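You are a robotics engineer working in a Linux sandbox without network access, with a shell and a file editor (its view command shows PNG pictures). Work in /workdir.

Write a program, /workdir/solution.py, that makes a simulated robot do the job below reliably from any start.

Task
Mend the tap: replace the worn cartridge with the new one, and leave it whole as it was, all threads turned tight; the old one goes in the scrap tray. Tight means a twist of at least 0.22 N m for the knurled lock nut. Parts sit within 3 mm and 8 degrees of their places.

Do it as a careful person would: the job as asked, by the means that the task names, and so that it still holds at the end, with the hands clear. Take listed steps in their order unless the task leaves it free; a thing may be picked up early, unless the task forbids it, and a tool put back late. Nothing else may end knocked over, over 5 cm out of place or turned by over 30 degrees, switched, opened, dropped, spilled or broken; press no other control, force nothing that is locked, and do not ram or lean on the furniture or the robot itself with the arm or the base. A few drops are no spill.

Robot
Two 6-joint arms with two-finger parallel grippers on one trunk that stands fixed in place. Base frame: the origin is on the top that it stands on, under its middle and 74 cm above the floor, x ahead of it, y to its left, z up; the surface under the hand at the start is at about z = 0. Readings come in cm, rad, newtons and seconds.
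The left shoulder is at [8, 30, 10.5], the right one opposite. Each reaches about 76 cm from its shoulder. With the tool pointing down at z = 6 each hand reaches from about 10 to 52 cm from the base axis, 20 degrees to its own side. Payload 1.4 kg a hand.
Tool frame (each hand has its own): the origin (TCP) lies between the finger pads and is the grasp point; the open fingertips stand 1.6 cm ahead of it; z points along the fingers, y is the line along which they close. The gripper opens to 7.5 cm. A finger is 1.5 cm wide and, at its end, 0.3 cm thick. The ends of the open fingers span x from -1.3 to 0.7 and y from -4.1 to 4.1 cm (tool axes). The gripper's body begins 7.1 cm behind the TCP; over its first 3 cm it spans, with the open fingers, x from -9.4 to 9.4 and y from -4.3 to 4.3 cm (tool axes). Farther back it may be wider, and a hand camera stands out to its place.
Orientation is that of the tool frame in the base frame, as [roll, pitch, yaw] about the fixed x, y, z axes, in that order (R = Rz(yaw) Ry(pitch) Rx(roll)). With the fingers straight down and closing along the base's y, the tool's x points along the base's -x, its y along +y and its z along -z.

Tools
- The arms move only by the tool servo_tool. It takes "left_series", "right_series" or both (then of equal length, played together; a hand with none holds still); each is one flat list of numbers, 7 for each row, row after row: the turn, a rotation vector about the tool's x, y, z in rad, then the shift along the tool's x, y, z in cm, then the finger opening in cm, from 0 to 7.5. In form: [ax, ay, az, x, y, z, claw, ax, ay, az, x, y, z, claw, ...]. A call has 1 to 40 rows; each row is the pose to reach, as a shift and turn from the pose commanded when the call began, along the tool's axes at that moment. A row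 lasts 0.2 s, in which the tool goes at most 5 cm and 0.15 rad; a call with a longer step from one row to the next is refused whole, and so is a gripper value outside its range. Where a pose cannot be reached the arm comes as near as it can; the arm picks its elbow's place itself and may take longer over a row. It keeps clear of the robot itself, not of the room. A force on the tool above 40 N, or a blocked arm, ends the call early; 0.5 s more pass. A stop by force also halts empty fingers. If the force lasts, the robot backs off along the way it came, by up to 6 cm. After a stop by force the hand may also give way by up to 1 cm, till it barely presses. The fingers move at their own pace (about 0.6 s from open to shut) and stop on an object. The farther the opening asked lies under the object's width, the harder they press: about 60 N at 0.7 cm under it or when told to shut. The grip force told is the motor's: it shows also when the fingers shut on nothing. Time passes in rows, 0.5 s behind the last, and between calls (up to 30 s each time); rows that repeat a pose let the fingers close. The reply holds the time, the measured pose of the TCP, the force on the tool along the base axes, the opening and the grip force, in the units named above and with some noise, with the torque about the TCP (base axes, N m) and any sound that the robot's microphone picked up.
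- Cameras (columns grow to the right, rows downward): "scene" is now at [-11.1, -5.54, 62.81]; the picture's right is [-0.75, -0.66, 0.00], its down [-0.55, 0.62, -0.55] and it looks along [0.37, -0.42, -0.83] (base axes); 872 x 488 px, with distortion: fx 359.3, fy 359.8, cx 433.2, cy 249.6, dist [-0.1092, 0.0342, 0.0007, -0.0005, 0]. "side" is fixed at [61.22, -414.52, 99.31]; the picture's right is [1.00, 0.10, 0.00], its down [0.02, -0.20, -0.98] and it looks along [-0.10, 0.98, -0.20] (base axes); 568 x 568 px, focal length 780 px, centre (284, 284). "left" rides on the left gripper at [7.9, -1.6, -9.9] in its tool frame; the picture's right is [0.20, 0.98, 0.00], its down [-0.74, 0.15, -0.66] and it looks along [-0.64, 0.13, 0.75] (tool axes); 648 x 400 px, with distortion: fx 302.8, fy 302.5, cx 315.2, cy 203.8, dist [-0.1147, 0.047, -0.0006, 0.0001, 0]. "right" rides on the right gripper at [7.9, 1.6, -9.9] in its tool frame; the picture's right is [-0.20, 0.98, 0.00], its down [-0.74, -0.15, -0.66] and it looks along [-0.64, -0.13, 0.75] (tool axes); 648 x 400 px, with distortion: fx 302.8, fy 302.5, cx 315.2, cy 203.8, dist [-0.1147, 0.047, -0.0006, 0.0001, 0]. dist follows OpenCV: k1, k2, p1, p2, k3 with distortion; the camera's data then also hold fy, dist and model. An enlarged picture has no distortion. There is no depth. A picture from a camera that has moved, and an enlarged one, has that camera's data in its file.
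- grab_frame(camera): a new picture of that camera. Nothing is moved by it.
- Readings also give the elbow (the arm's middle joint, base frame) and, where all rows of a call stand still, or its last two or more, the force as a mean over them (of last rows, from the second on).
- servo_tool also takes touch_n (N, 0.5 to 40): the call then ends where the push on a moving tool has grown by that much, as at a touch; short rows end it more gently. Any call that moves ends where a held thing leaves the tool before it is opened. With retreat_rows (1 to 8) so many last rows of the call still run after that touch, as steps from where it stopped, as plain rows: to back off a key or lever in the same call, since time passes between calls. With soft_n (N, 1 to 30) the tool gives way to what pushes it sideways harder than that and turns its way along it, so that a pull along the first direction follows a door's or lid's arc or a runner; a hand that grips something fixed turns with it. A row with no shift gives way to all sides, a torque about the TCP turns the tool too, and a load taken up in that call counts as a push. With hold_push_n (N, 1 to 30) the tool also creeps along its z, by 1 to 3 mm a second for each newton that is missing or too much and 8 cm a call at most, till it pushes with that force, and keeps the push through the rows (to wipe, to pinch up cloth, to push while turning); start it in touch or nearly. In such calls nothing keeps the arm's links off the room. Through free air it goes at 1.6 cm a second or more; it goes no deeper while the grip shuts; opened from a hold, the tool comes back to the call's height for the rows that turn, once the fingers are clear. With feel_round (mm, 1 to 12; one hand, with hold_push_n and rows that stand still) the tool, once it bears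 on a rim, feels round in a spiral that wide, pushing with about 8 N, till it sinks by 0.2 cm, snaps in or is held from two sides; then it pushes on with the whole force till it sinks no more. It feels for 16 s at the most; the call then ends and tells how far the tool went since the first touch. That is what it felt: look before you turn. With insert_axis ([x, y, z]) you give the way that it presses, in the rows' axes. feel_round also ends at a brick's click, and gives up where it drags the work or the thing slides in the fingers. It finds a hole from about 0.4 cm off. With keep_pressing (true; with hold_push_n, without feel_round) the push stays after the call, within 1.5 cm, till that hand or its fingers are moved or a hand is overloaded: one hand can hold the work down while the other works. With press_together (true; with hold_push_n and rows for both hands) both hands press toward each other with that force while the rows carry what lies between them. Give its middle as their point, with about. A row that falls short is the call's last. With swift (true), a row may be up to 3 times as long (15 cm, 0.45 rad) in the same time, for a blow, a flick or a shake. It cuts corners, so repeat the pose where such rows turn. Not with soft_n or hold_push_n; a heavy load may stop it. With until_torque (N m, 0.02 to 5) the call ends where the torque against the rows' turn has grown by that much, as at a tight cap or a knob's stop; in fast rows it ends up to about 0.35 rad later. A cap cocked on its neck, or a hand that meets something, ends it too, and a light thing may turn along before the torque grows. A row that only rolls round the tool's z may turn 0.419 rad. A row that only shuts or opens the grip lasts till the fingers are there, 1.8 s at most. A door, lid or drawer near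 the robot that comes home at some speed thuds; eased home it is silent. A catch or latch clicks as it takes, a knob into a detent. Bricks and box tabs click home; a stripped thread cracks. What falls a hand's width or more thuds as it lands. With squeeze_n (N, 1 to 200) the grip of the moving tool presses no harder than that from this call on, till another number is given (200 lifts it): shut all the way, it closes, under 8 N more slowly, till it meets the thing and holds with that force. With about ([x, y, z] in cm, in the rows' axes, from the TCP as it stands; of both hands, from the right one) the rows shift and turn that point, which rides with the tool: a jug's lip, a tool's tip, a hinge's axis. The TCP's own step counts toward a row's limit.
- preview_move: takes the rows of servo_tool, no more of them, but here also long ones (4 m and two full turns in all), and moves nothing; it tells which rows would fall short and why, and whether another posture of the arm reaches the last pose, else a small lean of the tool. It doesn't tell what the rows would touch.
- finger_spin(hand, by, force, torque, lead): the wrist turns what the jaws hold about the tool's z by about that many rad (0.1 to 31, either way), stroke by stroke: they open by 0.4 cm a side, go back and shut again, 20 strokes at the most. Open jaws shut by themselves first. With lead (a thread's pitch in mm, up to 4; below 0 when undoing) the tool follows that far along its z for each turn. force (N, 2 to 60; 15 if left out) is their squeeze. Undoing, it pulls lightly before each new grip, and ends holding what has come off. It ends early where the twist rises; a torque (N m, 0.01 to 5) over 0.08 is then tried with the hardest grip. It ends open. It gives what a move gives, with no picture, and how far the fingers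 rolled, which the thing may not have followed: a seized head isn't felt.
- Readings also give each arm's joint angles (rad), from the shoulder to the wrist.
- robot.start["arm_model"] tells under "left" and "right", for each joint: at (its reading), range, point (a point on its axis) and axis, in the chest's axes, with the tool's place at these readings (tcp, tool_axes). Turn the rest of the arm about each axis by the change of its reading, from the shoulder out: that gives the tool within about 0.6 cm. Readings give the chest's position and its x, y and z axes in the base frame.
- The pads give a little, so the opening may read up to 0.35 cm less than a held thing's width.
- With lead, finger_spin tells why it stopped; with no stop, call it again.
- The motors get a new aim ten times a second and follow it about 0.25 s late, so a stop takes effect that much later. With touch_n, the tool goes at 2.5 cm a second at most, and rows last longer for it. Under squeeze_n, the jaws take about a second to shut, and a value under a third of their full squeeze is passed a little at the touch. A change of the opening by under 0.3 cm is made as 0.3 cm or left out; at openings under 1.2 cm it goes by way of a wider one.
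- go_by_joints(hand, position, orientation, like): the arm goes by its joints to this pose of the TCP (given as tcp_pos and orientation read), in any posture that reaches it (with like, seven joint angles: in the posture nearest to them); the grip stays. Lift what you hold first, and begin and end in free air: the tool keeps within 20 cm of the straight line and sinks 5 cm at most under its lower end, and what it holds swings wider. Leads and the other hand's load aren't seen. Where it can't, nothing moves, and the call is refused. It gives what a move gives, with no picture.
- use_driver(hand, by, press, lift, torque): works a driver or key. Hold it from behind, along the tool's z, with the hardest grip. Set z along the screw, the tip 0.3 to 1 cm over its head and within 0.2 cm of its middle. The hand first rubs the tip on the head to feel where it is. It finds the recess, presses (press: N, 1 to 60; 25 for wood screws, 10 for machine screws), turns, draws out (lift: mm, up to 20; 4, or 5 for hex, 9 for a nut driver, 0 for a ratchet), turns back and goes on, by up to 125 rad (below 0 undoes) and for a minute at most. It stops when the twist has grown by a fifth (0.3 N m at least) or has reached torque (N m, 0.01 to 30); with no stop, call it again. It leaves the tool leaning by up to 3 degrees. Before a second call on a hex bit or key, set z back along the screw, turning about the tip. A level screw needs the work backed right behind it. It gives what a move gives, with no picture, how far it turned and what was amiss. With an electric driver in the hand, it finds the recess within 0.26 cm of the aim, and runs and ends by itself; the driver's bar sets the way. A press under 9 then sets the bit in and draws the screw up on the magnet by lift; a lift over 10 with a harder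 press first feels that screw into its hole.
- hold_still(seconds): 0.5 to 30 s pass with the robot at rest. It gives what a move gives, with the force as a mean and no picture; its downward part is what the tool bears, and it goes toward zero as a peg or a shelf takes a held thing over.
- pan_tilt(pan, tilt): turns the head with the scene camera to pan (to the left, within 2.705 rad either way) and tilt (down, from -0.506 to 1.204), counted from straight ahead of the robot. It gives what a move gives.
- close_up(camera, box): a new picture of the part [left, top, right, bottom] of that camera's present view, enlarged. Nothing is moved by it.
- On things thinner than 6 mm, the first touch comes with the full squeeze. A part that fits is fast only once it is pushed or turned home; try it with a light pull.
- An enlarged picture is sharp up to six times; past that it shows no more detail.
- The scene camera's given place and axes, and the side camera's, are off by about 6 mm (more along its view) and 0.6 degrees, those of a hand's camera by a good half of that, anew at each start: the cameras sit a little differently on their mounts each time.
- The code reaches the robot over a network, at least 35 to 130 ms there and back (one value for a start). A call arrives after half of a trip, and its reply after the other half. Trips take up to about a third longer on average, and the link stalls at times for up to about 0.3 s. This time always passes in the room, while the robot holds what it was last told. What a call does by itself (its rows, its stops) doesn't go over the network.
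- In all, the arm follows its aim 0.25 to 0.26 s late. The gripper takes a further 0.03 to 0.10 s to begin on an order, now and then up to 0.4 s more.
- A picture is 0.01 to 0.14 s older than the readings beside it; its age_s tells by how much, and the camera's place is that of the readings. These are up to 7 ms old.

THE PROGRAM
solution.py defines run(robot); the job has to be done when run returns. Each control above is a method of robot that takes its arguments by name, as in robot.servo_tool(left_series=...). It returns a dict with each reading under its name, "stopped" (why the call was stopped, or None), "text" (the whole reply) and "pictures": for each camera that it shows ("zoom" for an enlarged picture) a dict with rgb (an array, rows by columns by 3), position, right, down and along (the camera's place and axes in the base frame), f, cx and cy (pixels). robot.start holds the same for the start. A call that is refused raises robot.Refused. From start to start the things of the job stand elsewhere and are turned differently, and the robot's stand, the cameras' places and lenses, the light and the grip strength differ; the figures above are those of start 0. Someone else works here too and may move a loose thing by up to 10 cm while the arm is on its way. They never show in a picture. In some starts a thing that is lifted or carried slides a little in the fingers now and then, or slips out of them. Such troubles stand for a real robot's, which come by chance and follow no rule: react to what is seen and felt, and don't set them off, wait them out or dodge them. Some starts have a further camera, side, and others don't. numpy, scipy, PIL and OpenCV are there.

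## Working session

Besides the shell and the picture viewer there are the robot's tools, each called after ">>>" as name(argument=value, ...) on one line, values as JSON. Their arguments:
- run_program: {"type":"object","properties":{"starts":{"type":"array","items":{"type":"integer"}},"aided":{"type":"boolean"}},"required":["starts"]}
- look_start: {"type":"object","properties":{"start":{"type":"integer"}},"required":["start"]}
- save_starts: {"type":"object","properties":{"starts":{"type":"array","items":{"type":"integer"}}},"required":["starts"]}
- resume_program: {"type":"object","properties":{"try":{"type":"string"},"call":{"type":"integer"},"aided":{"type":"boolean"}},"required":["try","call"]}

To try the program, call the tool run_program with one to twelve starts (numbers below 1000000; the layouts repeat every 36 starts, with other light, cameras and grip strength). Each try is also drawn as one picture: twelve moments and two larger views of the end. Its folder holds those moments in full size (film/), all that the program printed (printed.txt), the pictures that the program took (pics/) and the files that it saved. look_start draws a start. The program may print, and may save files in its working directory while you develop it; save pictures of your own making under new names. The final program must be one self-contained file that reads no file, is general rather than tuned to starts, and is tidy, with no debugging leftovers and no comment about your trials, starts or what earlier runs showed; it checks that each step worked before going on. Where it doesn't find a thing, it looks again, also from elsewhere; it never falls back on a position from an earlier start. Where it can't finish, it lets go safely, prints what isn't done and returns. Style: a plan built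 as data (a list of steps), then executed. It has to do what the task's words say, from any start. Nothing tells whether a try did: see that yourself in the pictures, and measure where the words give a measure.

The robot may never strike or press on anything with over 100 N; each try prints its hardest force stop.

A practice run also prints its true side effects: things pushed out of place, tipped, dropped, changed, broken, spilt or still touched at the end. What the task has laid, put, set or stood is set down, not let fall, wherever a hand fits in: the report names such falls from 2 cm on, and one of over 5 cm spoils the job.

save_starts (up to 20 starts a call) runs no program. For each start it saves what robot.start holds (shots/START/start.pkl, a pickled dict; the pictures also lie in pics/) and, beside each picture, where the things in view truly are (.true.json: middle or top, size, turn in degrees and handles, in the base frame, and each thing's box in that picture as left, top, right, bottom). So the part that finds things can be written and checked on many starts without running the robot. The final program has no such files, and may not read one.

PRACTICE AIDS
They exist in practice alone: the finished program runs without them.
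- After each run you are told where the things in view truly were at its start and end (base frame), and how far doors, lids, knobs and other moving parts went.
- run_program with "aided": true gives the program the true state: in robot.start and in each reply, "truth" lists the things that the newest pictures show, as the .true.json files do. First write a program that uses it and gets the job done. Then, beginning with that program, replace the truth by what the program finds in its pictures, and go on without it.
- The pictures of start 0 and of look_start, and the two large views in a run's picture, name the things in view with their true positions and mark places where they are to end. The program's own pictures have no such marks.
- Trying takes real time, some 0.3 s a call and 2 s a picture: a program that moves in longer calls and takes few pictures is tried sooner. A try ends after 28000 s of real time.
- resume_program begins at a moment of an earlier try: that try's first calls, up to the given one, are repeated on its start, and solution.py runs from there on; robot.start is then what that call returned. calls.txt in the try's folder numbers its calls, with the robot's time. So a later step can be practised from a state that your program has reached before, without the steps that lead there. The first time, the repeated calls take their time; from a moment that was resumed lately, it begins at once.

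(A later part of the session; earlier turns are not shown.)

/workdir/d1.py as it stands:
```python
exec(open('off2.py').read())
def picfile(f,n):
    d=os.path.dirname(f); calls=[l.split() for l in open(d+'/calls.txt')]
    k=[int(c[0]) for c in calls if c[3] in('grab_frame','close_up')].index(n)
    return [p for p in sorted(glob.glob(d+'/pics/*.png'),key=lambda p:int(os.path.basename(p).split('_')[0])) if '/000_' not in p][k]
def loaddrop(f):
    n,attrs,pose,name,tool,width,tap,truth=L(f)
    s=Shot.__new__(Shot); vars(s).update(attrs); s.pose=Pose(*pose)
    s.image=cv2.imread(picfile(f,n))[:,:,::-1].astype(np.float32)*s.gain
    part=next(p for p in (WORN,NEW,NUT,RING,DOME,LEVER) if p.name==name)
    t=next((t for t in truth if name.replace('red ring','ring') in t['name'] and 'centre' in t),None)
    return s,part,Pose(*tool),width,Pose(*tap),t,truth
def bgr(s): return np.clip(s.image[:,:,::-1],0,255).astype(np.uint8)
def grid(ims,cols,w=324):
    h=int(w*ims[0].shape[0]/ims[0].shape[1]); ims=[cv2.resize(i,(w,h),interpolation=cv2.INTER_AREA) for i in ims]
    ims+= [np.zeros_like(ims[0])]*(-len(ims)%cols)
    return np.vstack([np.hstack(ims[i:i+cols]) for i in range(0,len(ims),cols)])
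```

```bash
cd /workdir && cat src/h_job.py; cat dev.py devrun.py exp.py
```

```text
# ---------------------------------------------------------------- the repair

STROKE, STROKES = 2.6, 18   # rad that the nut is turned by between two grips, and how often at most
TIGHT = 0.6                 # N m as read; the wrist's own friction makes up about 0.15 of it


class Repair(Handling):
    """The steps of the job."""

    def survey(self):
        """Finds the tap, calibrates the nearer hand on it, and maps the bench."""
        self.tap = None
        for first in self.views_all_round():
            tap = find_tap(first)
            if tap and first.camera in ("scene", self.nearer_hand(tap.p).side):
                break
        else:
            raise Trouble("the tap isn't to be seen")
        self.tap, self.fitter, self.lost[NEW], shots = tap, self.nearer_hand(tap.p), tap.p, []
        if first.camera == "scene":
            shots.append(first)
            self.take_stock(shots)
        self.use(self.fitter)
        for shot in self.overviews():
            shots.append(shot)
            self.take_stock(shots)

    def take_stock(self, shots):
        """Looks for tray and cartridge in the pictures, the last of which is its camera's present view."""
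        self.tray, shot = find_tray(shots), shots[-1]
        for place in blue_things(shot)[:4]:
            if NEW in self.lost:
                zoom = close_up(self.robot, shot, surroundings(NEW, upright(0, place), 3))
                fit = fit_part(zoom, NEW, upright(0, place), np.eye(3), STANDING, [], reach=1.6)
                if fit.support > 0.45 and right_colour(zoom, NEW, fit.pose, []):
                    self.lay(NEW, upright(fit.pose.yaw, zoom.at_height(zoom.project(fit.pose.p), 0)[0]))
        self.note(shot)

    def locate_tray(self):
        """Looks all round for the scrap tray, unless its place is known."""
        self.tray = self.tray or next(filter(None, (find_tray([shot]) for shot in self.views_all_round())), None)
        if self.tray is None:
            raise Trouble("the scrap tray isn't to be seen")

    # Getting parts from wherever they are

    def take(self, part, hand=None):
        """Gets the part into the fingers, those of this hand if it can be."""
        for _ in range(5):
            self.search(part)
            if part in self.fitted:
                self.take_off(part)
            elif part in self.loose:
                self.pick_up(part, hand or self.hand)
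            if self.held is part:
                return
        raise Trouble(f"the {part.name} can't be picked up")

    def put_aside(self, part, taker=None):
        """Stands the part on a free spot within the taker's reach; one that lies is turned up in stages."""
        taker = taker or self.fitter
        for _ in range(8):
            self.search(part)
            if self.stands_free(part, taker):
                return
            self.take(part)
            self.set_aside(taker)
        raise Trouble(f"the {part.name} doesn't stand up")

    def fetch(self, part, hand):
        """Gets the part into this hand, held straight."""
        for _ in range(4):
            self.take(part, hand)
            if self.hand is hand and self.held_straight():
                return
            self.put_aside(part, hand)
        raise Trouble(f"the {part.name} doesn't sit straight in the fingers")

    def discard(self, part):
        """Stands the part in the scrap tray."""
        for _ in range(4):
            self.locate_tray()
            try:
                self.fetch(part, self.hand_for(self.tray.p, self.hand))
            except Trouble:
                if self.in_tray(part):
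                    return
                raise
            spot, aim = self.spot_in_tray(), self.tray
            self.tray = find_tray([self.carry_over(spot)])
            if self.tray and np.linalg.norm(self.tray.p - aim.p) < 1.8:
                self.lay_down(spot.shifted(self.tray.p - aim.p))
                self.search(part)
                if self.in_tray(part):
                    return
        raise Trouble(f"the {part.name} doesn't get into the scrap tray")

    # Taking parts off the tap

    def take_off(self, part):
        """Grips the part on the tap and lifts it clear; the nut is unscrewed first."""
        self.over_tap(part.opening)
        grasp = self.grasp_at(part, self.on_axis(self.fitted[part]), self.view_yaw())
        if not (self.sink(grasp, (self.hand.tool.p[2] - grasp.p[2] - 1, 1.0, 0.4, 0.0)) and (part is NUT or self.shut_on(part))):
            self.rise_to(STEM_TOP + 2.5)
            return self.lose(part)
        if part is NUT:
            grasp = self.unscrew()
        lift = part.clear + 1.0 - self.fitted[part]
        self.hold(part)
        if self.move(grasp.shifted(0.9 * UP), step=0.15, hold=0) or self.move(grasp.shifted(lift * UP), step=0.5, touch_n=20):
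            self.leave_on_tap()
            raise Trouble(f"the {part.name} doesn't come off")

    def swivel(self):
        """The tool's yaw against the bearing of the tap."""
        return wrap(self.hand.tool.yaw - self.hand.polar(self.tap.p)[0])

    def grasp_nut(self, swivel, rise=0.0):
        """The tool's pose round the nut; the fingertips keep clear of the body's shoulder under it."""
        height = max(self.fitted[NUT] + rise, NUT.seat + 0.15)
        return self.grasp_at(NUT, self.on_axis(height), self.hand.polar(self.tap.p)[0] + swivel)

    def roll(self, swivel, rise=0.0, **options):
        """Turns the tool about the nut's axis to this swivel, rising by rise cm on the way."""
        start = self.swivel()
        poses = [self.grasp_nut(start + t * (swivel - start), t * rise)
                 for t in np.linspace(0, 1, int(abs(swivel - start) / 0.25) + 2)]
        return self.hand.follow(poses, **{"turn": 0.14, "hold": 0, **options})

    def check_nut(self):
        if not self.grips(NUT):
            self.hand.set_opening(NUT.opening)
            self.rise_to(STEM_TOP + 2.5)
            self.lose(NUT)
            raise Trouble("the fingers have lost the lock nut")

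    def regrip_nut(self, swivel, squeeze):
        self.hand.set_opening(NUT.opening)
        self.roll(swivel, turn=0.25, swift=True)
        self.hand.set_opening(0.0, squeeze_n=squeeze)
        self.check_nut()

    def nut_lifts(self):
        """Whether the gripped nut is at the end of its thread and follows a light pull."""
        if self.fitted[NUT] < NUT.seat + THREAD_LENGTH - 0.1:
            return False
        before = self.hand.tool.p[2]
        self.move(self.grasp_nut(self.swivel(), 0.7), step=0.15, touch_n=12)
        self.check_nut()
        return self.hand.tool.p[2] > before + 0.35

    def unscrew(self):
        """Turns the nut, stroke by stroke, till it is free. Returns the grasp."""
        for _ in range(STROKES):
            self.regrip_nut(-STROKE / 2, SQUEEZE)
            if self.nut_lifts():
                break
            rise = np.clip(NUT.seat + THREAD_LENGTH + 0.03 - self.fitted[NUT], 0, STROKE * THREAD_LEAD)
            self.roll(STROKE / 2, rise)
            self.check_nut()
            self.fitted[NUT] += rise
            if self.nut_lifts():
                break
        else:
            self.hand.set_opening(NUT.opening)
            raise Trouble("the lock nut doesn't come loose")
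        self.fitted[NUT] += 0.5
        return self.grasp_nut(self.swivel())

    # Fitting parts

    def line_up(self):
        """Measures tap and part afresh. Returns the tool's pose at the entry, or None if the grip won't do."""
        shot = self.sight()
        if shot and self.measure_held(shot) and self.held_straight():
            return self.tool_for(self.on_axis(self.held.entry), self.view_yaw())

    def lower_on(self, part, rest):
        """Brings the part over the tap and lowers it till it bears, with its foot at about the height rest.

        After each miss it is aimed a little differently, along a spiral."""
        above = part.clear - part.entry
        for miss in range(10):
            self.fetch(part, self.fitter)
            goal = self.tool_for(self.on_axis(part.entry), self.view_yaw())
            self.travel(goal.shifted((above + 2.0) * UP))
            self.sink(goal, (above + 1.3,))
            goal = self.line_up()
            if goal and above:
                goal = self.sink(goal, (above + 0.7, above + 0.2, 1.2)) and self.line_up()
            if goal and self.enter(goal.shifted(rot(2.4 * miss * UP) @ (0.05 * np.sqrt(miss), 0, 0)), rest):
                return
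            self.rise_to(part.clear + part.grip + 1.5)
            if goal is None:
                self.put_aside(part)
        self.put_aside(part)
        raise Trouble(f"the {part.name} doesn't go on")

    def enter(self, goal, rest):
        """Sinks to the entry, anew if the part comes out off its aim, and on. Returns whether it got down to rest."""
        for again in range(4):
            if again:
                self.move(goal.shifted(1.3 * UP), step=0.5, hold=0)
                self.move(goal.shifted(0.8 * UP), step=0.4, hold=0)
            if not self.sink(goal, (0.8, 0.5, 0.25)[bool(again):]):
                return False
            if np.linalg.norm((self.held_pose().p - goal @ self.in_hand.p)[:2]) < 0.08:
                break
        self.move(goal.shifted((rest - self.held.entry - 0.4) * UP), step=0.15, touch_n=9, hold=0)
        return self.held_pose().p[2] < rest + 0.25

    def leave_on_tap(self):
        part, height = self.held, self.held_pose().p[2]
        self.forget(part)
        self.fitted[part] = max(height, part.seat)
        self.hand.set_opening(part.opening)

    def confirm(self, part):
        """Rises and checks that the part sits in its place."""
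        self.rise_to(max(self.fitted[part] + part.height, STEM_TOP) + 2.5)
        seen = self.on_tap(part)
        if seen is None or np.linalg.norm(seen.p) > 0.22 or seen.tilt > 0.08 or (part is LEVER and abs(seen.yaw) > 0.1):
            raise Trouble(f"the {part.name} doesn't sit right")
        self.fitted[part] = part.seat

    def put_on(self, part):
        self.lower_on(part, part.seat)
        self.leave_on_tap()
        self.confirm(part)

    def snap_on(self, part):
        """Sets the part on the tap and presses it home, harder if it isn't heard to snap."""
        self.fitter.heard = ""
        self.lower_on(part, part.seat + 0.25)
        for push in (20, 26, 32):
            self.hand.rebase()
            self.move(self.hand.tool.shifted(-1.0 * UP), step=0.1, touch_n=push)
            if "snap" in self.hand.heard:
                break
        self.leave_on_tap()
        self.confirm(part)

    def screw_on(self, part):
        """Sets the nut on its thread, runs it down with a light grip and tightens it."""
        self.lower_on(part, part.seat + THREAD_LENGTH)
        self.leave_on_tap()
        self.fitted[part] = part.seat + THREAD_LENGTH
        for _ in range(STROKES):
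            self.regrip_nut(STROKE / 2, 15)
            stopped = self.roll(-STROKE / 2, -STROKE * THREAD_LEAD - 0.15, until_torque=0.25)
            self.check_nut()
            self.fitted[part] = max(self.fitted[part] - (STROKE / 2 - self.swivel()) * THREAD_LEAD, part.seat)
            if stopped and self.tighten():
                return self.confirm(part)
        self.hand.set_opening(part.opening)
        raise Trouble("the lock nut doesn't get tight")

    def tighten(self):
        """Twists the nut by small steps till the wrist, standing still, reads the torque for tight."""
        self.regrip_nut(0.0, 60)
        start, readings = self.hand.aim, [0.0]
        for step in range(1, 19):
            self.hand.play([start @ upright(0.03 * step)] * 4, [0.0] * 4)
            readings.append(self.hand.twist)
            if min(readings[-2:]) > TIGHT - 0.1 and readings[-1] > TIGHT:
                break
        self.hand.play([self.hand.aim @ upright(-0.06)] * 2, [0.0] * 2)
        self.hand.set_opening(NUT.opening)
        return readings[-1] > TIGHT

    def give_up(self):
        """Lays down what is held, on a free spot or else where the hand is, and takes the hand away."""
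            if self.held:
                self.set_aside(self.hand)
            if self.held:
                self.move(self.hand.tool.shifted(-self.hand.tool.p[2] * UP), step=0.3, touch_n=8)
                self.lose(self.held)
                self.hand.set_opening(7.5)
            self.withdraw()


# ---------------------------------------------------------------- the plan

ATTEMPTS = 6

PLAN = [
    ("find the tap", Repair.survey),
    ("find the scrap tray", Repair.locate_tray),
    ("pull off the lever", Repair.take, LEVER),
    ("put the lever aside", Repair.put_aside, LEVER),
    ("pull off the dome", Repair.take, DOME),
    ("put the dome aside", Repair.put_aside, DOME),
    ("lift off the red ring", Repair.take, RING),
    ("put the red ring aside", Repair.put_aside, RING),
    ("unscrew the lock nut", Repair.take, NUT),
    ("put the lock nut aside", Repair.put_aside, NUT),
    ("draw out the worn cartridge", Repair.take, WORN),
    ("put the worn cartridge in the scrap tray", Repair.discard, WORN),
    ("put in the new cartridge", Repair.put_on, NEW),
    ("screw the lock nut tight", Repair.screw_on, NUT),
    ("put on the red ring", Repair.put_on, RING),
    ("press on the dome", Repair.snap_on, DOME),
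    ("press on the lever", Repair.snap_on, LEVER),
    ("take the hand away", Repair.withdraw),
]


def carry_out(repair, what, action, *arguments):
    """Tries a step till it works. Returns whether it did."""
    for _ in range(ATTEMPTS):
        try:
            action(repair, *arguments)
            return True
        except Exception as trouble:
            print(f"{what}: {trouble}")
    return False


def run(robot):
    repair = Repair(robot)
    for done, step in enumerate(PLAN):
        if not carry_out(repair, *step):
            repair.give_up()
            print("Not done: " + "; ".join(what for what, *_ in PLAN[done:]) + ".")
            return
    print("The tap is mended.")


# ================================================================ DEV ONLY
import pickle, time
np.set_printoptions(precision=2, suppress=True, linewidth=220)
LOGF = open("log.txt", "w")
def log(*a): print(*a, file=LOGF, flush=True)
class Spy:
    def __init__(s, robot): s.r = robot; s.start = robot.start; s.Refused = robot.Refused; s.n = 0; s.last = robot.start; s.truth = robot.start.get("truth", []); s.t = 0; s.places = {}
    def __getattr__(s, name):
        def call(**kw):
            r = getattr(s.r, name)(**kw); s.n += 1
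            if "truth" in r:
                s.truth = r["truth"]
                for t in s.truth:
                    if "centre" in t:
                        old = s.places.get(t["name"]); s.places[t["name"]] = t["centre"]; held = JOB[0] and JOB[0].held
                        if old is not None and np.linalg.norm(np.subtract(old, t["centre"])) > 0.5 and not (held and held.name.split()[-1] in t["name"]):
                            log(f"   MOVED#{s.n}", t["name"], old, "->", t["centre"], t["yaw"], t.get("tilt"))
            if "right_tcp_pos" in r: s.last = r; s.t = r["time"]
            if name == "servo_tool":
                h = "left" if "left_series" in kw else "right"; H = HANDS.get(h)
                ex = {k: v for k, v in r.items() if not k.startswith(("left_", "right_", "chest", "head ", "time", "text", "pictures", "stopped", "truth")) and "joints allow" not in k and "stops so far" not in k}
                if H: keep = H.heard; H.take_readings(r); H.heard = keep
                T = REF[0].inv() @ H.tool
                log(f"{s.n} t{r['time']:.0f} n{len(kw[h+'_series'])//7}", T.p, f"yaw{T.yaw:.2f}", "tilt", np.degrees(T.R[:2, 2]).round(1), "F", np.round(r[h + "_wrist_force"], 1), "Tz", r[h + "_ft_torque"][2], "w", r[h + "_gripper_width"], r[h + "_finger_force"],
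                    {k: v for k, v in kw.items() if "series" not in k} or "", (r["stopped"] or "").replace("stopped in ", "").replace("(right hand)", "").replace("the force on the tool changed by as much as was asked", "TOUCH")[:170], str(ex)[:200] if ex else "")
            return r
        return call
HANDS = {}; REF = [Pose()]
def tru(robot, name):
    return next((t for t in robot.truth if name in t["name"] and "centre" in t), None)
import traceback, io, base64
def overlay(shot, part, pose, screens, name, text=""):
    im = np.clip(255 * (shot.image[:, :, ::-1] / 255) ** .8, 0, 255).astype(np.uint8)
    for u in shot.project(pose @ seen_outline(shot, part.solid, pose, screens)[0]): cv2.circle(im, (int(u[0] * 16), int(u[1] * 16)), 18, (0, 255, 0), -1, cv2.LINE_AA, 4)
    cv2.putText(im, text, (5, 25), 0, 0.8, (0, 255, 255), 2); cv2.imwrite(name, im)
def where(pose):
    w = REF[0].inv() @ pose
    return f"{w.p} yaw {np.degrees(w.yaw):.1f} tilt {np.degrees(w.tilt):.1f}"
_fit_part = fit_part
def fit_part(shot, part, guess, axes, spreads, screens, reach=0.6):
    t = time.process_time(); fit = _fit_part(shot, part, guess, axes, spreads, screens, reach); n = SPY[0].n
    H = JOB[0].hand or JOB[0].hands[1]
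    d = guess.twist_to(fit.pose); loc = H.tool.inv() @ fit.pose
    log(f"   fit#{n} {part.name} sup {fit.support:.2f} tap", where(fit.pose), "| tool", loc.p, np.degrees(loc.R[:2, 2]).round(1), f"moved {np.linalg.norm(d[3:]):.2f} cpu {time.process_time() - t:.1f}")
    if fit.support >= BEST.get(n, 0): BEST[n] = fit.support; overlay(shot, part, fit.pose, screens, f"fit_{n:03d}.jpg", f"{n} {fit.support:.2f}")
    pickle.dump((n, {k: v for k, v in vars(shot).items() if k not in ("image", "pose")}, (shot.pose.R, shot.pose.p), part.name, (guess.R, guess.p), axes, spreads, (H.tool.R, H.tool.p), H.width, (REF[0].R, REF[0].p), len(screens), reach), open(f"fit_{n:03d}.pkl", "wb"))
    return fit
BEST = {}
_sight = Hand.sight_tap
def sight_tap(self, shot, tap, reach=1.0):
    REF[0] = tap; before = self.tool; s = _sight(self, shot, tap, reach); d = before.twist_to(self.tool)
    log(f"   see#{SPY[0].n}", s is not None, np.degrees(d[:3]), d[3:], *(("dq", np.degrees(self.offsets), self.foot, self.mount.p) if len(self.views) < 4 else ()))
    return s
Hand.sight_tap = sight_tap
def spy_on(cls, name, after):
    inner = getattr(cls, name)
    def outer(self, *a, **k):
        t = time.process_time(); r = inner(self, *a, **k); after(self, r, time.process_time() - t, *a); return r
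    setattr(cls, name, outer)
def true_of(part):
    t = tru(SPY[0], part.name.replace("red ring", "ring").replace("lock nut", "nut"))
    return f"TRUE {t['centre']} yaw {t['yaw']} tilt {t.get('tilt')}" if t else "TRUE ?"
def _sightings(self, r, dt, part, view, around, reach):
    log(f"   sightings#{SPY[0].n} {part.name} around {around} reach {reach} cpu {dt:.1f}", true_of(part))
    for k, s in enumerate(r):
        log("      ", " | ".join(f"{f.support:.2f}*{self.plausibility(part, f.pose):.2f} {(f.pose @ part.middle).round(1)} tilt {np.degrees(f.pose.tilt):.0f}" for f in s.fits))
        overlay(s.shot, part, s.fits[0].pose, s.screens, f"seek_{SPY[0].n:03d}_{k}.jpg", f"{SPY[0].n} {s.fits[0].support:.2f}")
spy_on(Handling, "sightings", _sightings)
spy_on(Handling, "bear_out", lambda self, r, dt, part, s: log("   bear_out", r, *((self.loose[part] @ part.middle, where(self.loose[part])) if r else ()), true_of(part)))
def lean_of(pose): return np.degrees(rotvec(pointing_down(pose.yaw).R.T @ pose.R))[:2].round(0)
def _grasp(self, r, dt, part):
    g = self.loose[part].inv() @ r
    log(f"   grasp {part.name} at {r.p} swivel {wrap(r.yaw - self.hand.polar(r.p)[0]):.2f} lean {lean_of(r)} grip angle {np.degrees(np.arccos(np.clip(-g.R[2, 2], -1, 1))):.0f} cpu {dt:.1f}")
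spy_on(Workplace, "best_grasp", _grasp)
def draw_map(self, name, extra=()):
    b = self.bench; im = np.zeros(b.bare.shape + (3,), np.uint8); im[b.shaded] = (90, 60, 0); im[b.bare] = (200, 170, 140); im[b.strange] = (0, 0, 220); im[b.strange & b.bare] = (0, 200, 255)
    for block in self.blocks() + self.robot_blocks(): im[gaps(GROUND, block)[0] < 0.2] = (0, 120, 0)
    for p in extra: im[cell_of(p)] = (255, 0, 255)
    cv2.imwrite(name, cv2.resize(im[::-1, ::-1], None, fx=2, fy=2, interpolation=cv2.INTER_NEAREST))
def _spot(self, r, dt, *a):
    t = r @ self.letting_go()[0]
    log(f"   spot {self.held.name} at {r.p} r {self.hand.polar(r.p)[1]:.0f} swivel {wrap(r.yaw - self.hand.polar(r.p)[0]):.2f} lean {lean_of(t)} part tilt {np.degrees((t @ self.in_hand).tilt):.0f} room {self.room_at([r], self.letting_go())[0]:.1f} cpu {dt:.1f}")
    draw_map(self, f"map_{SPY[0].n:03d}.png", [t @ hand_points(self.held.opening), t @ self.in_hand @ self.held.filling])
spy_on(Workplace, "best_spot", _spot)
spy_on(Handling, "lay_down", lambda self, r, dt, spot: log("   laid", {p.name: (true_of(p)) for p in LAID[-1:]}))
LAID = []
spy_on(Workplace, "lay", lambda self, r, dt, part, pose: LAID.append(part))
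SPY = [None]; JOB = [None]
NAMED = {k: v for k, v in globals().items() if (isinstance(v, type) and v.__module__ == __name__) or isinstance(v, Part)}
NAMED.update(Fit=Fit, Block=Block, Sighting=Sighting)
class Saver(pickle.Pickler):
    def persistent_id(s, o): return "robot" if isinstance(o, Spy) else next((k for k, v in NAMED.items() if v is o), None)
class Loader(pickle.Unpickler):
    def persistent_load(s, k): return SPY[0] if k == "robot" else NAMED[k]
def do_step(job, i, what, action, *args):
    robot = SPY[0]
    for attempt in range(ATTEMPTS):
        log("==", i, what, attempt, f"call {robot.n} real {time.time() - T0:.0f}")
        Saver(open(f"state_{i:02d}_{robot.n}.pkl", "wb")).dump((i, robot.n, job))
        try: action(job, *args); break
        except Trouble as e: log("!! TROUBLE", e); print("trouble:", what, e)
        except Exception: log("!! ERROR", traceback.format_exc()); print(traceback.format_exc()[-500:])
    else: print("GAVE UP", what); log("!! GAVE UP"); return False
    if args: log("   TRUTH", args[0].name, true_of(args[0]))
    return True
T0 = time.time()
def run(robot):
    robot = SPY[0] = Spy(robot); first = 0
    if RESUME:
        first, robot.n, job = Loader(io.BytesIO(base64.b64decode(RESUME))).load(); REF[0] = job.tap
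        for h in job.hands:
            if "right_tcp_pos" in robot.start: h.take_readings(robot.start)
        if "time" in robot.start: robot.t = robot.start["time"]
    else: job = Repair(robot); job.has_head &= not globals().get('HEADLESS')
    JOB[0] = job; HANDS.update({h.side: h for h in job.hands})
    try:
        if 'experiment' in globals(): return experiment(job)
        for i, step in list(enumerate(PLAN))[first:]:
            if not do_step(job, i, *step): return job.give_up()
            if i >= LAST: return
    except Exception:
        log(traceback.format_exc()); print(traceback.format_exc()[-700:])

_agreed = agreed
def agreed(part, a, b):
    fits = list(_agreed(part, a, b)); J = JOB[0]
    log("      agreed", " | ".join(f"{f.support:.2f}*{J.plausibility(part, f.pose):.2f} {(f.pose @ part.middle).round(1)} t{np.degrees(f.pose.tilt):.0f}" for f in sorted(fits, key=lambda f: -J.merit(part, f))[:4]))
    return fits
_likely = likely_poses
def likely_poses(shot, part, places, screens):
    J = JOB[0]; n = SPY[0].n
    Saver(open(f"look_{n:03d}.pkl", "wb")).dump((n, {k: v for k, v in vars(shot).items() if k != "image"}, part, places, J, SPY[0].truth))
    return _likely(shot, part, places, screens)
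def _tap(shot, inner=find_tap):
    g, score = find_slab([shot], "wood", BOARD[:2], 0.5); r = inner(shot)
    log(f"   find_tap#{SPY[0].n} {shot.camera} score {score:.2f}", g and g.p, "->", r and (r.p, np.degrees(r.yaw).round(1)), [t["centre"] for t in SPY[0].truth if "dome" in t["name"] and "centre" in t]); return r
find_tap = _tap
def _stock(self, r, dt, shots):
    log(f"   stock#{SPY[0].n} tray", self.tray and (self.tray.p, np.degrees(self.tray.yaw).round()), "NEW", NEW in self.loose and self.loose[NEW].p, f"cpu {dt:.1f}"); draw_map(self, f"map_{SPY[0].n:03d}.png")
spy_on(Repair, "take_stock", _stock)
# forced drops while carrying
CHANCE = 0.4
_follow = Hand.follow
RNG = [None]; DROPS = collections.Counter(); STEP = [0]
def follow(self, poses, opening=None, **options):
    J = JOB[0]
    if J.held and options.get("turn") == 0.14 and "hold" not in options and len(poses) > 6 and DROPS[STEP[0]] < 1 and RNG[0].random() < CHANCE:
        DROPS[STEP[0]] += 1; k = RNG[0].integers(1, len(poses) + 1)
        _follow(self, poses[:k], opening, **options)
        log("   DROP", J.held.name, "from", where(J.held_pose()), J.held_pose().p)
        self.set_opening(J.held.width + 0.7); self.play([self.aim] * 3, [self.opening] * 3)
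        return self.set_opening(0.0)
    return _follow(self, poses, opening, **options)
Hand.follow = follow
def experiment(job):
    RNG[0] = np.random.default_rng(int(SPY[0].start["pictures"]["scene"]["rgb"].sum()) + SEED)
    for i, step in enumerate(PLAN):
        STEP[0] = i
        if not do_step(job, i, *step): return job.give_up()
SEED = 0
```

```bash
cd /workdir && cat lg.sh dl.sh e1.py; ls runs/041_start1130 | grep -E "fit_(3[6-9]|4[0-3])" | tr '\n' ' '; tail -5 runs/043_start1126/log.txt | cut -c1-200
```

```text
# lg.sh RUN_start FROMCALL TOCALL : compact log
awk -v a=$2 -v b=$3 '{ if ($1 ~ /^[0-9]+$/) n=$1; if (n>=a && n<=b) print }' runs/$1/log.txt | sed -e 's/; the commanded.*//' -e "s/{'touch_n': \([0-9]*\)}/t\1/" -e 's/ cpu [0-9.]*//' -e 's/  */ /g' | cut -c1-${4:-170}
# dl.sh RUN_start [maxlines] : what happened after each drop
awk '/^==/{if($2!=st)d=0; st=$2} /DROP/{d=1} {if(d)print}' runs/$1/log.txt | grep -E 'DROP|MOVED|!!|bear_out|grasp|spot|TOUCH|sup 0.[0-5]|TRUTH' | grep -vE '!! TROUBLE.*slipped|touch_n.: (6|20)' | sed -e 's/ cpu [0-9.]*//' -e 's/  */ /g' -e 's/| tool.*//' -e 's/; the commanded.*//' -e 's/tilt \[[^]]*\] //' -e 's/ Tz.*touch_n.: / t/' -e 's/\(worn cartridge\|new cartridge\|red ring\|lock nut\) \(at\|sup\)/\2/' | awk '/grasp/{g=$0; next} /fit#/{split($1,a,"#"); if(a[2]==l)next; l=a[2]} {if(g) print g; g=""; print}' | cut -c1-125 | head -${2:-40}
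exec(open('d1.py').read())
import io, types
NAMED = {k: v for k, v in globals().items() if isinstance(v, (type, Part))}
class Loader(pickle.Unpickler):
    def persistent_load(s, k): return None if k == "robot" else NAMED[k]
def loadlook(f):
    n,attrs,part,places,J,truth=Loader(open(f,'rb')).load()
    s=Shot.__new__(Shot); vars(s).update(attrs)
    s.image=cv2.imread(picfile(f,n))[:,:,::-1].astype(np.float32)*s.gain
    t=next((t for t in truth if part.name.replace('red ring','ring').replace('lock nut','nut') in t['name'] and 'centre' in t),None)
    return n,s,part,places,J,t
def looks(pattern):
    return sorted(glob.glob(pattern),key=lambda p:(os.path.dirname(p),int(p.split('_')[-1][:-4])))
def zooms(f,n,s):
    calls={int(c[0]):c[3] for c in (l.split() for l in open(os.path.dirname(f)+'/calls.txt'))}; out=[]; k=n+1
    while calls.get(k)=='close_up': out.append(Shot(loadpic(picfile(f,k)),s.gain).placed(s.pose)); k+=1
    return out
fit_371.jpg fit_371.pkl fit_388.jpg fit_388.pkl fit_393.jpg fit_393.pkl fit_400.jpg fit_400.pkl fit_403.jpg fit_403.pkl fit_408.jpg fit_408.pkl fit_414.jpg fit_414.pkl fit_418.jpg fit_418.pkl fit_423.jpg fit_423.pkl fit_428.jpg fit_428.pkl fit_435.jpg fit_435.pkl fit_438.jpg fit_438.pkl    nut TRUE [23.5, -10.0, 7.2] yaw 52.0 tilt 0
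256 t394 n7 [-0.06  0.17  8.4 ] yaw1.92 tilt [0.1 0.2] F [2.6 3.6 4. ] Tz -0.05 w 4.8 41.7   
   nut TRUE [23.5, -10.0, 7.2] yaw 75.0 tilt 0
258 t396 n7 [-0.06  0.06  8.81] yaw1.92 tilt [ 0.  -0.1] F [ 0.  -0.5 -3.6] Tz -0.05 w 4.8 42.2 {'touch_n': 12}  
   nut TRUE [23.5, -10.0, 7.5] yaw 75.0 tilt 1
```

```bash
cd /workdir && grep -nE "^==|fit#|TROUBLE|DROP|GAVE|grasp|spot" runs/041_start1130/log.txt | awk -F: '$1>0' | sed -n '/== 13/,$p' | cut -c1-210 | head -70
```

```text
345:== 13 screw the lock nut tight 0 call 301 real 936
346:   grasp lock nut at [23.36 -0.25  1.92] swivel -0.94 lean [ 0. -0.] grip angle 0 cpu 0.6
348:   fit#304 lock nut sup 0.85 tap [-0.89 19.9   0.08] yaw -41.5 tilt 0.5 | tool [0.14 0.79 7.46] [ 0.5 -0.8] moved 0.44 cpu 0.0
349:   grasp lock nut at [23.14  0.13  1.93] swivel -0.97 lean [ 0. -0.] grip angle 0 cpu 0.5
353:   fit#309 lock nut sup 0.87 tap [-0.88 19.85  0.07] yaw -45.8 tilt 0.3 | tool [ 0.13 -0.11  2.96] [ 0.2 -0.2] moved 0.05 cpu 0.0
358:   fit#315 lock nut sup 0.65 tap [-1.01 19.89  1.23] yaw -46.8 tilt 0.7 | tool [ 0.13 -0.04  1.66] [ 0.7 -0.1] moved 0.27 cpu 0.0
359:   fit#315 lock nut sup 0.60 tap [-1.05 19.89  1.28] yaw -37.0 tilt 0.7 | tool [ 0.17 -0.03  1.61] [0.5 0.2] moved 0.25 cpu 0.0
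360:   fit#315 lock nut sup 0.56 tap [-0.91 19.96  1.53] yaw -42.4 tilt 8.0 | tool [0.01 0.01 1.36] [ 8.  -0.5] moved 0.51 cpu 0.0
361:   fit#315 lock nut sup 0.34 tap [-0.87 19.93  1.54] yaw -45.7 tilt 18.6 | tool [-0.02 -0.02  1.34] [-18.3  -0.5] moved 0.49 cpu 0.0
362:   fit#315 lock nut sup 0.29 tap [-0.65 19.94  0.9 ] yaw -37.9 tilt 15.8 | tool [-0.24 -0.04  1.99] [15.5 -2.1] moved 0.23 cpu 0.0
364:   DROP lock nut from [ 0.17  0.22 13.06] yaw -50.8 tilt 0.7 [ 24.08 -19.56  13.06]
369:!! TROUBLE the lock nut slipped out of the fingers
370:== 13 screw the lock nut tight 1 call 320 real 988
373:   fit#323 lock nut sup 0.86 tap [-0.05  0.    6.46] yaw 0.7 tilt 1.4 | tool [-0.12  0.01  7.2 ] [-0.8 -1.3] moved 0.54 cpu 0.0
387:!! TROUBLE the lock nut slipped out of the fingers
388:== 13 screw the lock nut tight 2 call 336 real 1044
391:   fit#339 lock nut sup 0.96 tap [0.   0.   6.41] yaw -0.2 tilt 0.3 | tool [0.19 0.13 7.25] [ 0.1 -0.9] moved 0.49 cpu 0.0
405:!! TROUBLE the lock nut slipped out of the fingers
406:== 13 screw the lock nut tight 3 call 352 real 1098
409:   fit#355 lock nut sup 0.91 tap [-0.01 -0.01  6.41] yaw 0.2 tilt 0.5 | tool [0.11 0.28 7.3 ] [ 0.2 -0.8] moved 0.49 cpu 0.0
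425:!! TROUBLE the lock nut slipped out of the fingers
426:== 13 screw the lock nut tight 4 call 368 real 1152
429:   fit#371 lock nut sup 0.93 tap [0.01 0.03 6.39] yaw 2.7 tilt 0.5 | tool [ 0.17 -0.29  7.15] [0.  0.8] moved 0.47 cpu 0.0
446:   fit#388 lock nut sup 0.58 tap [-0.5  -0.28 12.71] yaw -97.7 tilt 0.1 | tool [ 0.43 -0.03  1.42] [-0.2  0.3] moved 0.42 cpu 0.0
447:   fit#388 lock nut sup 0.60 tap [-0.53 -0.27 12.74] yaw -100.2 tilt 0.6 | tool [ 0.46 -0.02  1.4 ] [-0.6  0.4] moved 0.36 cpu 0.0
448:   fit#388 lock nut sup 0.64 tap [-0.36 -0.22 12.95] yaw -95.4 tilt 7.6 | tool [0.28 0.02 1.18] [ 7.3 -1. ] moved 0.57 cpu 0.0
449:   fit#388 lock nut sup 0.36 tap [-0.37 -0.26 13.04] yaw -101.2 tilt 18.6 | tool [ 0.3  -0.02  1.09] [-18.3   0.3] moved 0.54 cpu 0.0
450:   fit#388 lock nut sup 0.51 tap [ 0.01 -0.28 12.66] yaw -98.7 tilt 13.0 | tool [-0.08 -0.06  1.47] [12.8 -0.9] moved 0.19 cpu 0.0
452:   spot lock nut at [ 32.5 -35.    0. ] r 26 swivel 0.00 lean [ -2. -10.] part tilt 18 room 3.7 cpu 0.8
454:   fit#393 lock nut sup 0.58 tap [  8.73 -15.31   9.43] yaw -110.0 tilt 17.0 | tool [0.32 0.   1.14] [ 6.8 -0.1] moved 0.06 cpu 0.0
455:   fit#393 lock nut sup 0.54 tap [  8.69 -15.34   9.12] yaw -105.7 tilt 9.9 | tool [ 0.41 -0.04  1.45] [-0.2  0.7] moved 0.26 cpu 0.0
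456:   fit#393 lock nut sup 0.58 tap [  8.81 -15.33   9.4 ] yaw -106.6 tilt 18.3 | tool [ 0.25 -0.    1.19] [ 8.1 -0.5] moved 0.09 cpu 0.0
457:   fit#393 lock nut sup 0.87 tap [  8.8  -15.42   9.03] yaw -102.5 tilt 11.1 | tool [ 0.3  -0.11  1.56] [1.1 1.1] moved 0.47 cpu 0.0
463:   fit#400 lock nut sup 0.84 tap [  8.87 -15.14  -0.1 ] yaw -98.8 tilt 0.9 | tool [ 0.67 -0.11  7.35] [-4.1  0. ] moved 0.23 cpu 0.0
465:   grasp lock nut at [ 32.69 -34.97   1.75] swivel 0.04 lean [-0. -0.] grip angle 0 cpu 0.6
467:   fit#403 lock nut sup 0.81 tap [  8.76 -15.21  -0.11] yaw -105.1 tilt 0.4 | tool [0.38 0.04 7.52] [-0.2 -0.3] moved 0.13 cpu 0.0
468:   grasp lock nut at [ 32.58 -35.04   1.74] swivel 0.04 lean [ 0. -0.] grip angle 0 cpu 0.5
472:   fit#408 lock nut sup 0.84 tap [  8.72 -15.16  -0.12] yaw -101.2 tilt 0.5 | tool [0.   0.09 2.84] [ 0.4 -0.3] moved 0.08 cpu 0.0
477:   fit#414 lock nut sup 0.75 tap [  8.91 -15.31   1.19] yaw -113.6 tilt 1.8 | tool [-0.02 -0.07  1.7 ] [1.4 0.2] moved 0.12 cpu 0.0
481:   fit#418 lock nut sup 0.69 tap [-0.09 -0.07 12.57] yaw -94.8 tilt 0.9 | tool [ 0.09 -0.04  1.55] [ 0.9 -0.1] moved 0.19 cpu 0.0
482:   fit#418 lock nut sup 0.60 tap [-0.11 -0.06 12.57] yaw -96.0 tilt 1.6 | tool [ 0.11 -0.03  1.55] [0.3 0.2] moved 0.15 cpu 0.0
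483:   fit#418 lock nut sup 0.62 tap [ 0.04 -0.01 12.81] yaw -96.7 tilt 5.4 | tool [-0.03  0.01  1.31] [ 7.2 -0.8] moved 0.39 cpu 0.0
484:   fit#418 lock nut sup 0.39 tap [ 0.1  -0.05 12.81] yaw -102.6 tilt 20.1 | tool [-0.09 -0.03  1.3 ] [-18.   0.] moved 0.49 cpu 0.0
485:   fit#418 lock nut sup 0.44 tap [ 0.33 -0.03 12.43] yaw -91.8 tilt 17.2 | tool [-0.33 -0.02  1.67] [18.3 -3.6] moved 0.06 cpu 0.0
490:   fit#423 lock nut sup 0.62 tap [0.02 0.06 9.32] yaw -88.7 tilt 1.2 | tool [ 0.11 -0.02  1.56] [0.5 0. ] moved 0.03 cpu 0.0
491:   fit#423 lock nut sup 0.55 tap [-0.04  0.07  9.38] yaw -93.9 tilt 2.7 | tool [ 0.16 -0.01  1.52] [-1.  0.] moved 0.05 cpu 0.0
492:   fit#423 lock nut sup 0.69 tap [0.19 0.11 9.54] yaw -92.5 tilt 6.1 | tool [-0.05  0.01  1.34] [ 7.7 -0.4] moved 0.20 cpu 0.0
493:   fit#423 lock nut sup 0.40 tap [0.25 0.07 9.36] yaw -94.8 tilt 17.9 | tool [-0.13 -0.02  1.53] [-16.    0.1] moved 0.48 cpu 0.0
494:   fit#423 lock nut sup 0.52 tap [0.4  0.08 9.22] yaw -87.9 tilt 13.7 | tool [-0.28 -0.02  1.65] [15.  -2.2] moved 0.19 cpu 0.0
496:   spot lock nut at [ 32.5 -35.    0. ] r 26 swivel 0.00 lean [ 1. -4.] part tilt 12 room 3.7 cpu 0.8
498:   fit#428 lock nut sup 0.52 tap [  8.52 -14.85   9.2 ] yaw -108.9 tilt 8.5 | tool [ 0.08 -0.03  1.33] [4.8 0.2] moved 0.14 cpu 0.0
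499:   fit#428 lock nut sup 0.81 tap [  8.63 -14.93   8.85] yaw -104.5 tilt 5.0 | tool [-0.01 -0.07  1.7 ] [1.3 0. ] moved 0.36 cpu 0.0
505:   fit#435 lock nut sup 0.81 tap [  8.65 -15.13   0.18] yaw -108.5 tilt 0.5 | tool [ 0.07 -0.08  7.09] [2.2 0.1] moved 0.19 cpu 0.0
507:   grasp lock nut at [ 32.47 -34.95   2.03] swivel -0.02 lean [ 0. -0.] grip angle 0 cpu 0.5
509:   fit#438 lock nut sup 0.82 tap [  8.71 -15.24   0.06] yaw -105.6 tilt 0.5 | tool [-0.26 -0.15  7.4 ] [1.  0.6] moved 0.18 cpu 0.0
510:   grasp lock nut at [ 32.53 -35.07   1.91] swivel 0.04 lean [ 0. -0.] grip angle 0 cpu 0.5
514:   fit#443 lock nut sup 0.84 tap [  8.73 -15.1   -0.06] yaw -104.3 tilt 0.3 | tool [-0.01  0.05  2.99] [0.6 0.4] moved 0.19 cpu 0.0
519:   fit#449 lock nut sup 0.49 tap [  8.78 -15.15   1.39] yaw -106.0 tilt 0.3 | tool [ 0.16 -0.04  1.53] [-0.1  0.1] moved 0.26 cpu 0.0
520:   fit#449 lock nut sup 0.52 tap [  8.77 -15.14   1.4 ] yaw -100.7 tilt 0.6 | tool [ 0.17 -0.03  1.53] [-0.5  0.2] moved 0.25 cpu 0.0
521:   fit#449 lock nut sup 0.55 tap [  8.99 -15.14   1.57] yaw -103.4 tilt 7.6 | tool [-0.05  0.01  1.35] [ 7.7 -0.1] moved 0.42 cpu 0.0
522:   fit#449 lock nut sup 0.33 tap [  8.85 -15.15   1.71] yaw -103.8 tilt 20.1 | tool [ 0.09 -0.02  1.22] [-19.7   0.2] moved 0.58 cpu 0.0
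523:   fit#449 lock nut sup 0.40 tap [  9.24 -15.2    1.22] yaw -94.2 tilt 15.5 | tool [-0.31 -0.02  1.7 ] [15.  -3.2] moved 0.13 cpu 0.0
524:   spot lock nut at [ 32.5 -35.    0. ] r 26 swivel 0.00 lean [ 1. -4.] part tilt 12 room 3.7 cpu 0.8
526:   fit#453 lock nut sup 0.43 tap [  8.75 -15.09   9.07] yaw -105.9 tilt 8.6 | tool [ 0.11 -0.02  1.29] [4.8 0.1] moved 0.18 cpu 0.0
527:   fit#453 lock nut sup 0.77 tap [  8.82 -15.14   8.77] yaw -97.1 tilt 5.3 | tool [ 0.05 -0.07  1.6 ] [1.5 0.6] moved 0.25 cpu 0.0
533:   fit#460 lock nut sup 0.80 tap [  9.05 -15.07  -0.13] yaw -95.7 tilt 0.8 | tool [ 0.17 -0.1   7.38] [-3.8  0.3] moved 0.22 cpu 0.0
535:   grasp lock nut at [ 32.87 -34.9    1.72] swivel -0.01 lean [-0. -0.] grip angle 0 cpu 0.6
537:   fit#463 lock nut sup 0.83 tap [  9.03 -15.07  -0.09] yaw -94.6 tilt 0.7 | tool [ 0.28 -0.11  7.47] [-0.1  0.1] moved 0.04 cpu 0.0
538:   grasp lock nut at [ 32.85 -34.9    1.76] swivel 0.01 lean [-0. -0.] grip angle 0 cpu 0.6
542:   fit#468 lock nut sup 0.84 tap [  8.9  -15.09  -0.08] yaw -92.0 tilt 0.4 | tool [ 0.09 -0.08  2.91] [ 0.7 -0. ] moved 0.13 cpu 0.1
```

```bash
cd /workdir && cat d1.py; python3 - <<'E'
import cv2,numpy as np
ims=[cv2.imread(f'runs/041_start1130/fit_{n}.jpg') for n in (388,393,423,449)]
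cv2.imwrite('v.png',np.vstack([np.hstack(ims[:2]),np.hstack(ims[2:])]))
print(ims[0].shape)
E
```

```text
exec(open('off2.py').read())
def picfile(f,n):
    d=os.path.dirname(f); calls=[l.split() for l in open(d+'/calls.txt')]
    k=[int(c[0]) for c in calls if c[3] in('grab_frame','close_up')].index(n)
    return [p for p in sorted(glob.glob(d+'/pics/*.png'),key=lambda p:int(os.path.basename(p).split('_')[0])) if '/000_' not in p][k]
def loaddrop(f):
    n,attrs,pose,name,tool,width,tap,truth=L(f)
    s=Shot.__new__(Shot); vars(s).update(attrs); s.pose=Pose(*pose)
    s.image=cv2.imread(picfile(f,n))[:,:,::-1].astype(np.float32)*s.gain
    part=next(p for p in (WORN,NEW,NUT,RING,DOME,LEVER) if p.name==name)
    t=next((t for t in truth if name.replace('red ring','ring') in t['name'] and 'centre' in t),None)
    return s,part,Pose(*tool),width,Pose(*tap),t,truth
def bgr(s): return np.clip(s.image[:,:,::-1],0,255).astype(np.uint8)
def grid(ims,cols,w=324):
    h=int(w*ims[0].shape[0]/ims[0].shape[1]); ims=[cv2.resize(i,(w,h),interpolation=cv2.INTER_AREA) for i in ims]
    ims+= [np.zeros_like(ims[0])]*(-len(ims)%cols)
    return np.vstack([np.hstack(ims[i:i+cols]) for i in range(0,len(ims),cols)])
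(398, 648, 3)
```

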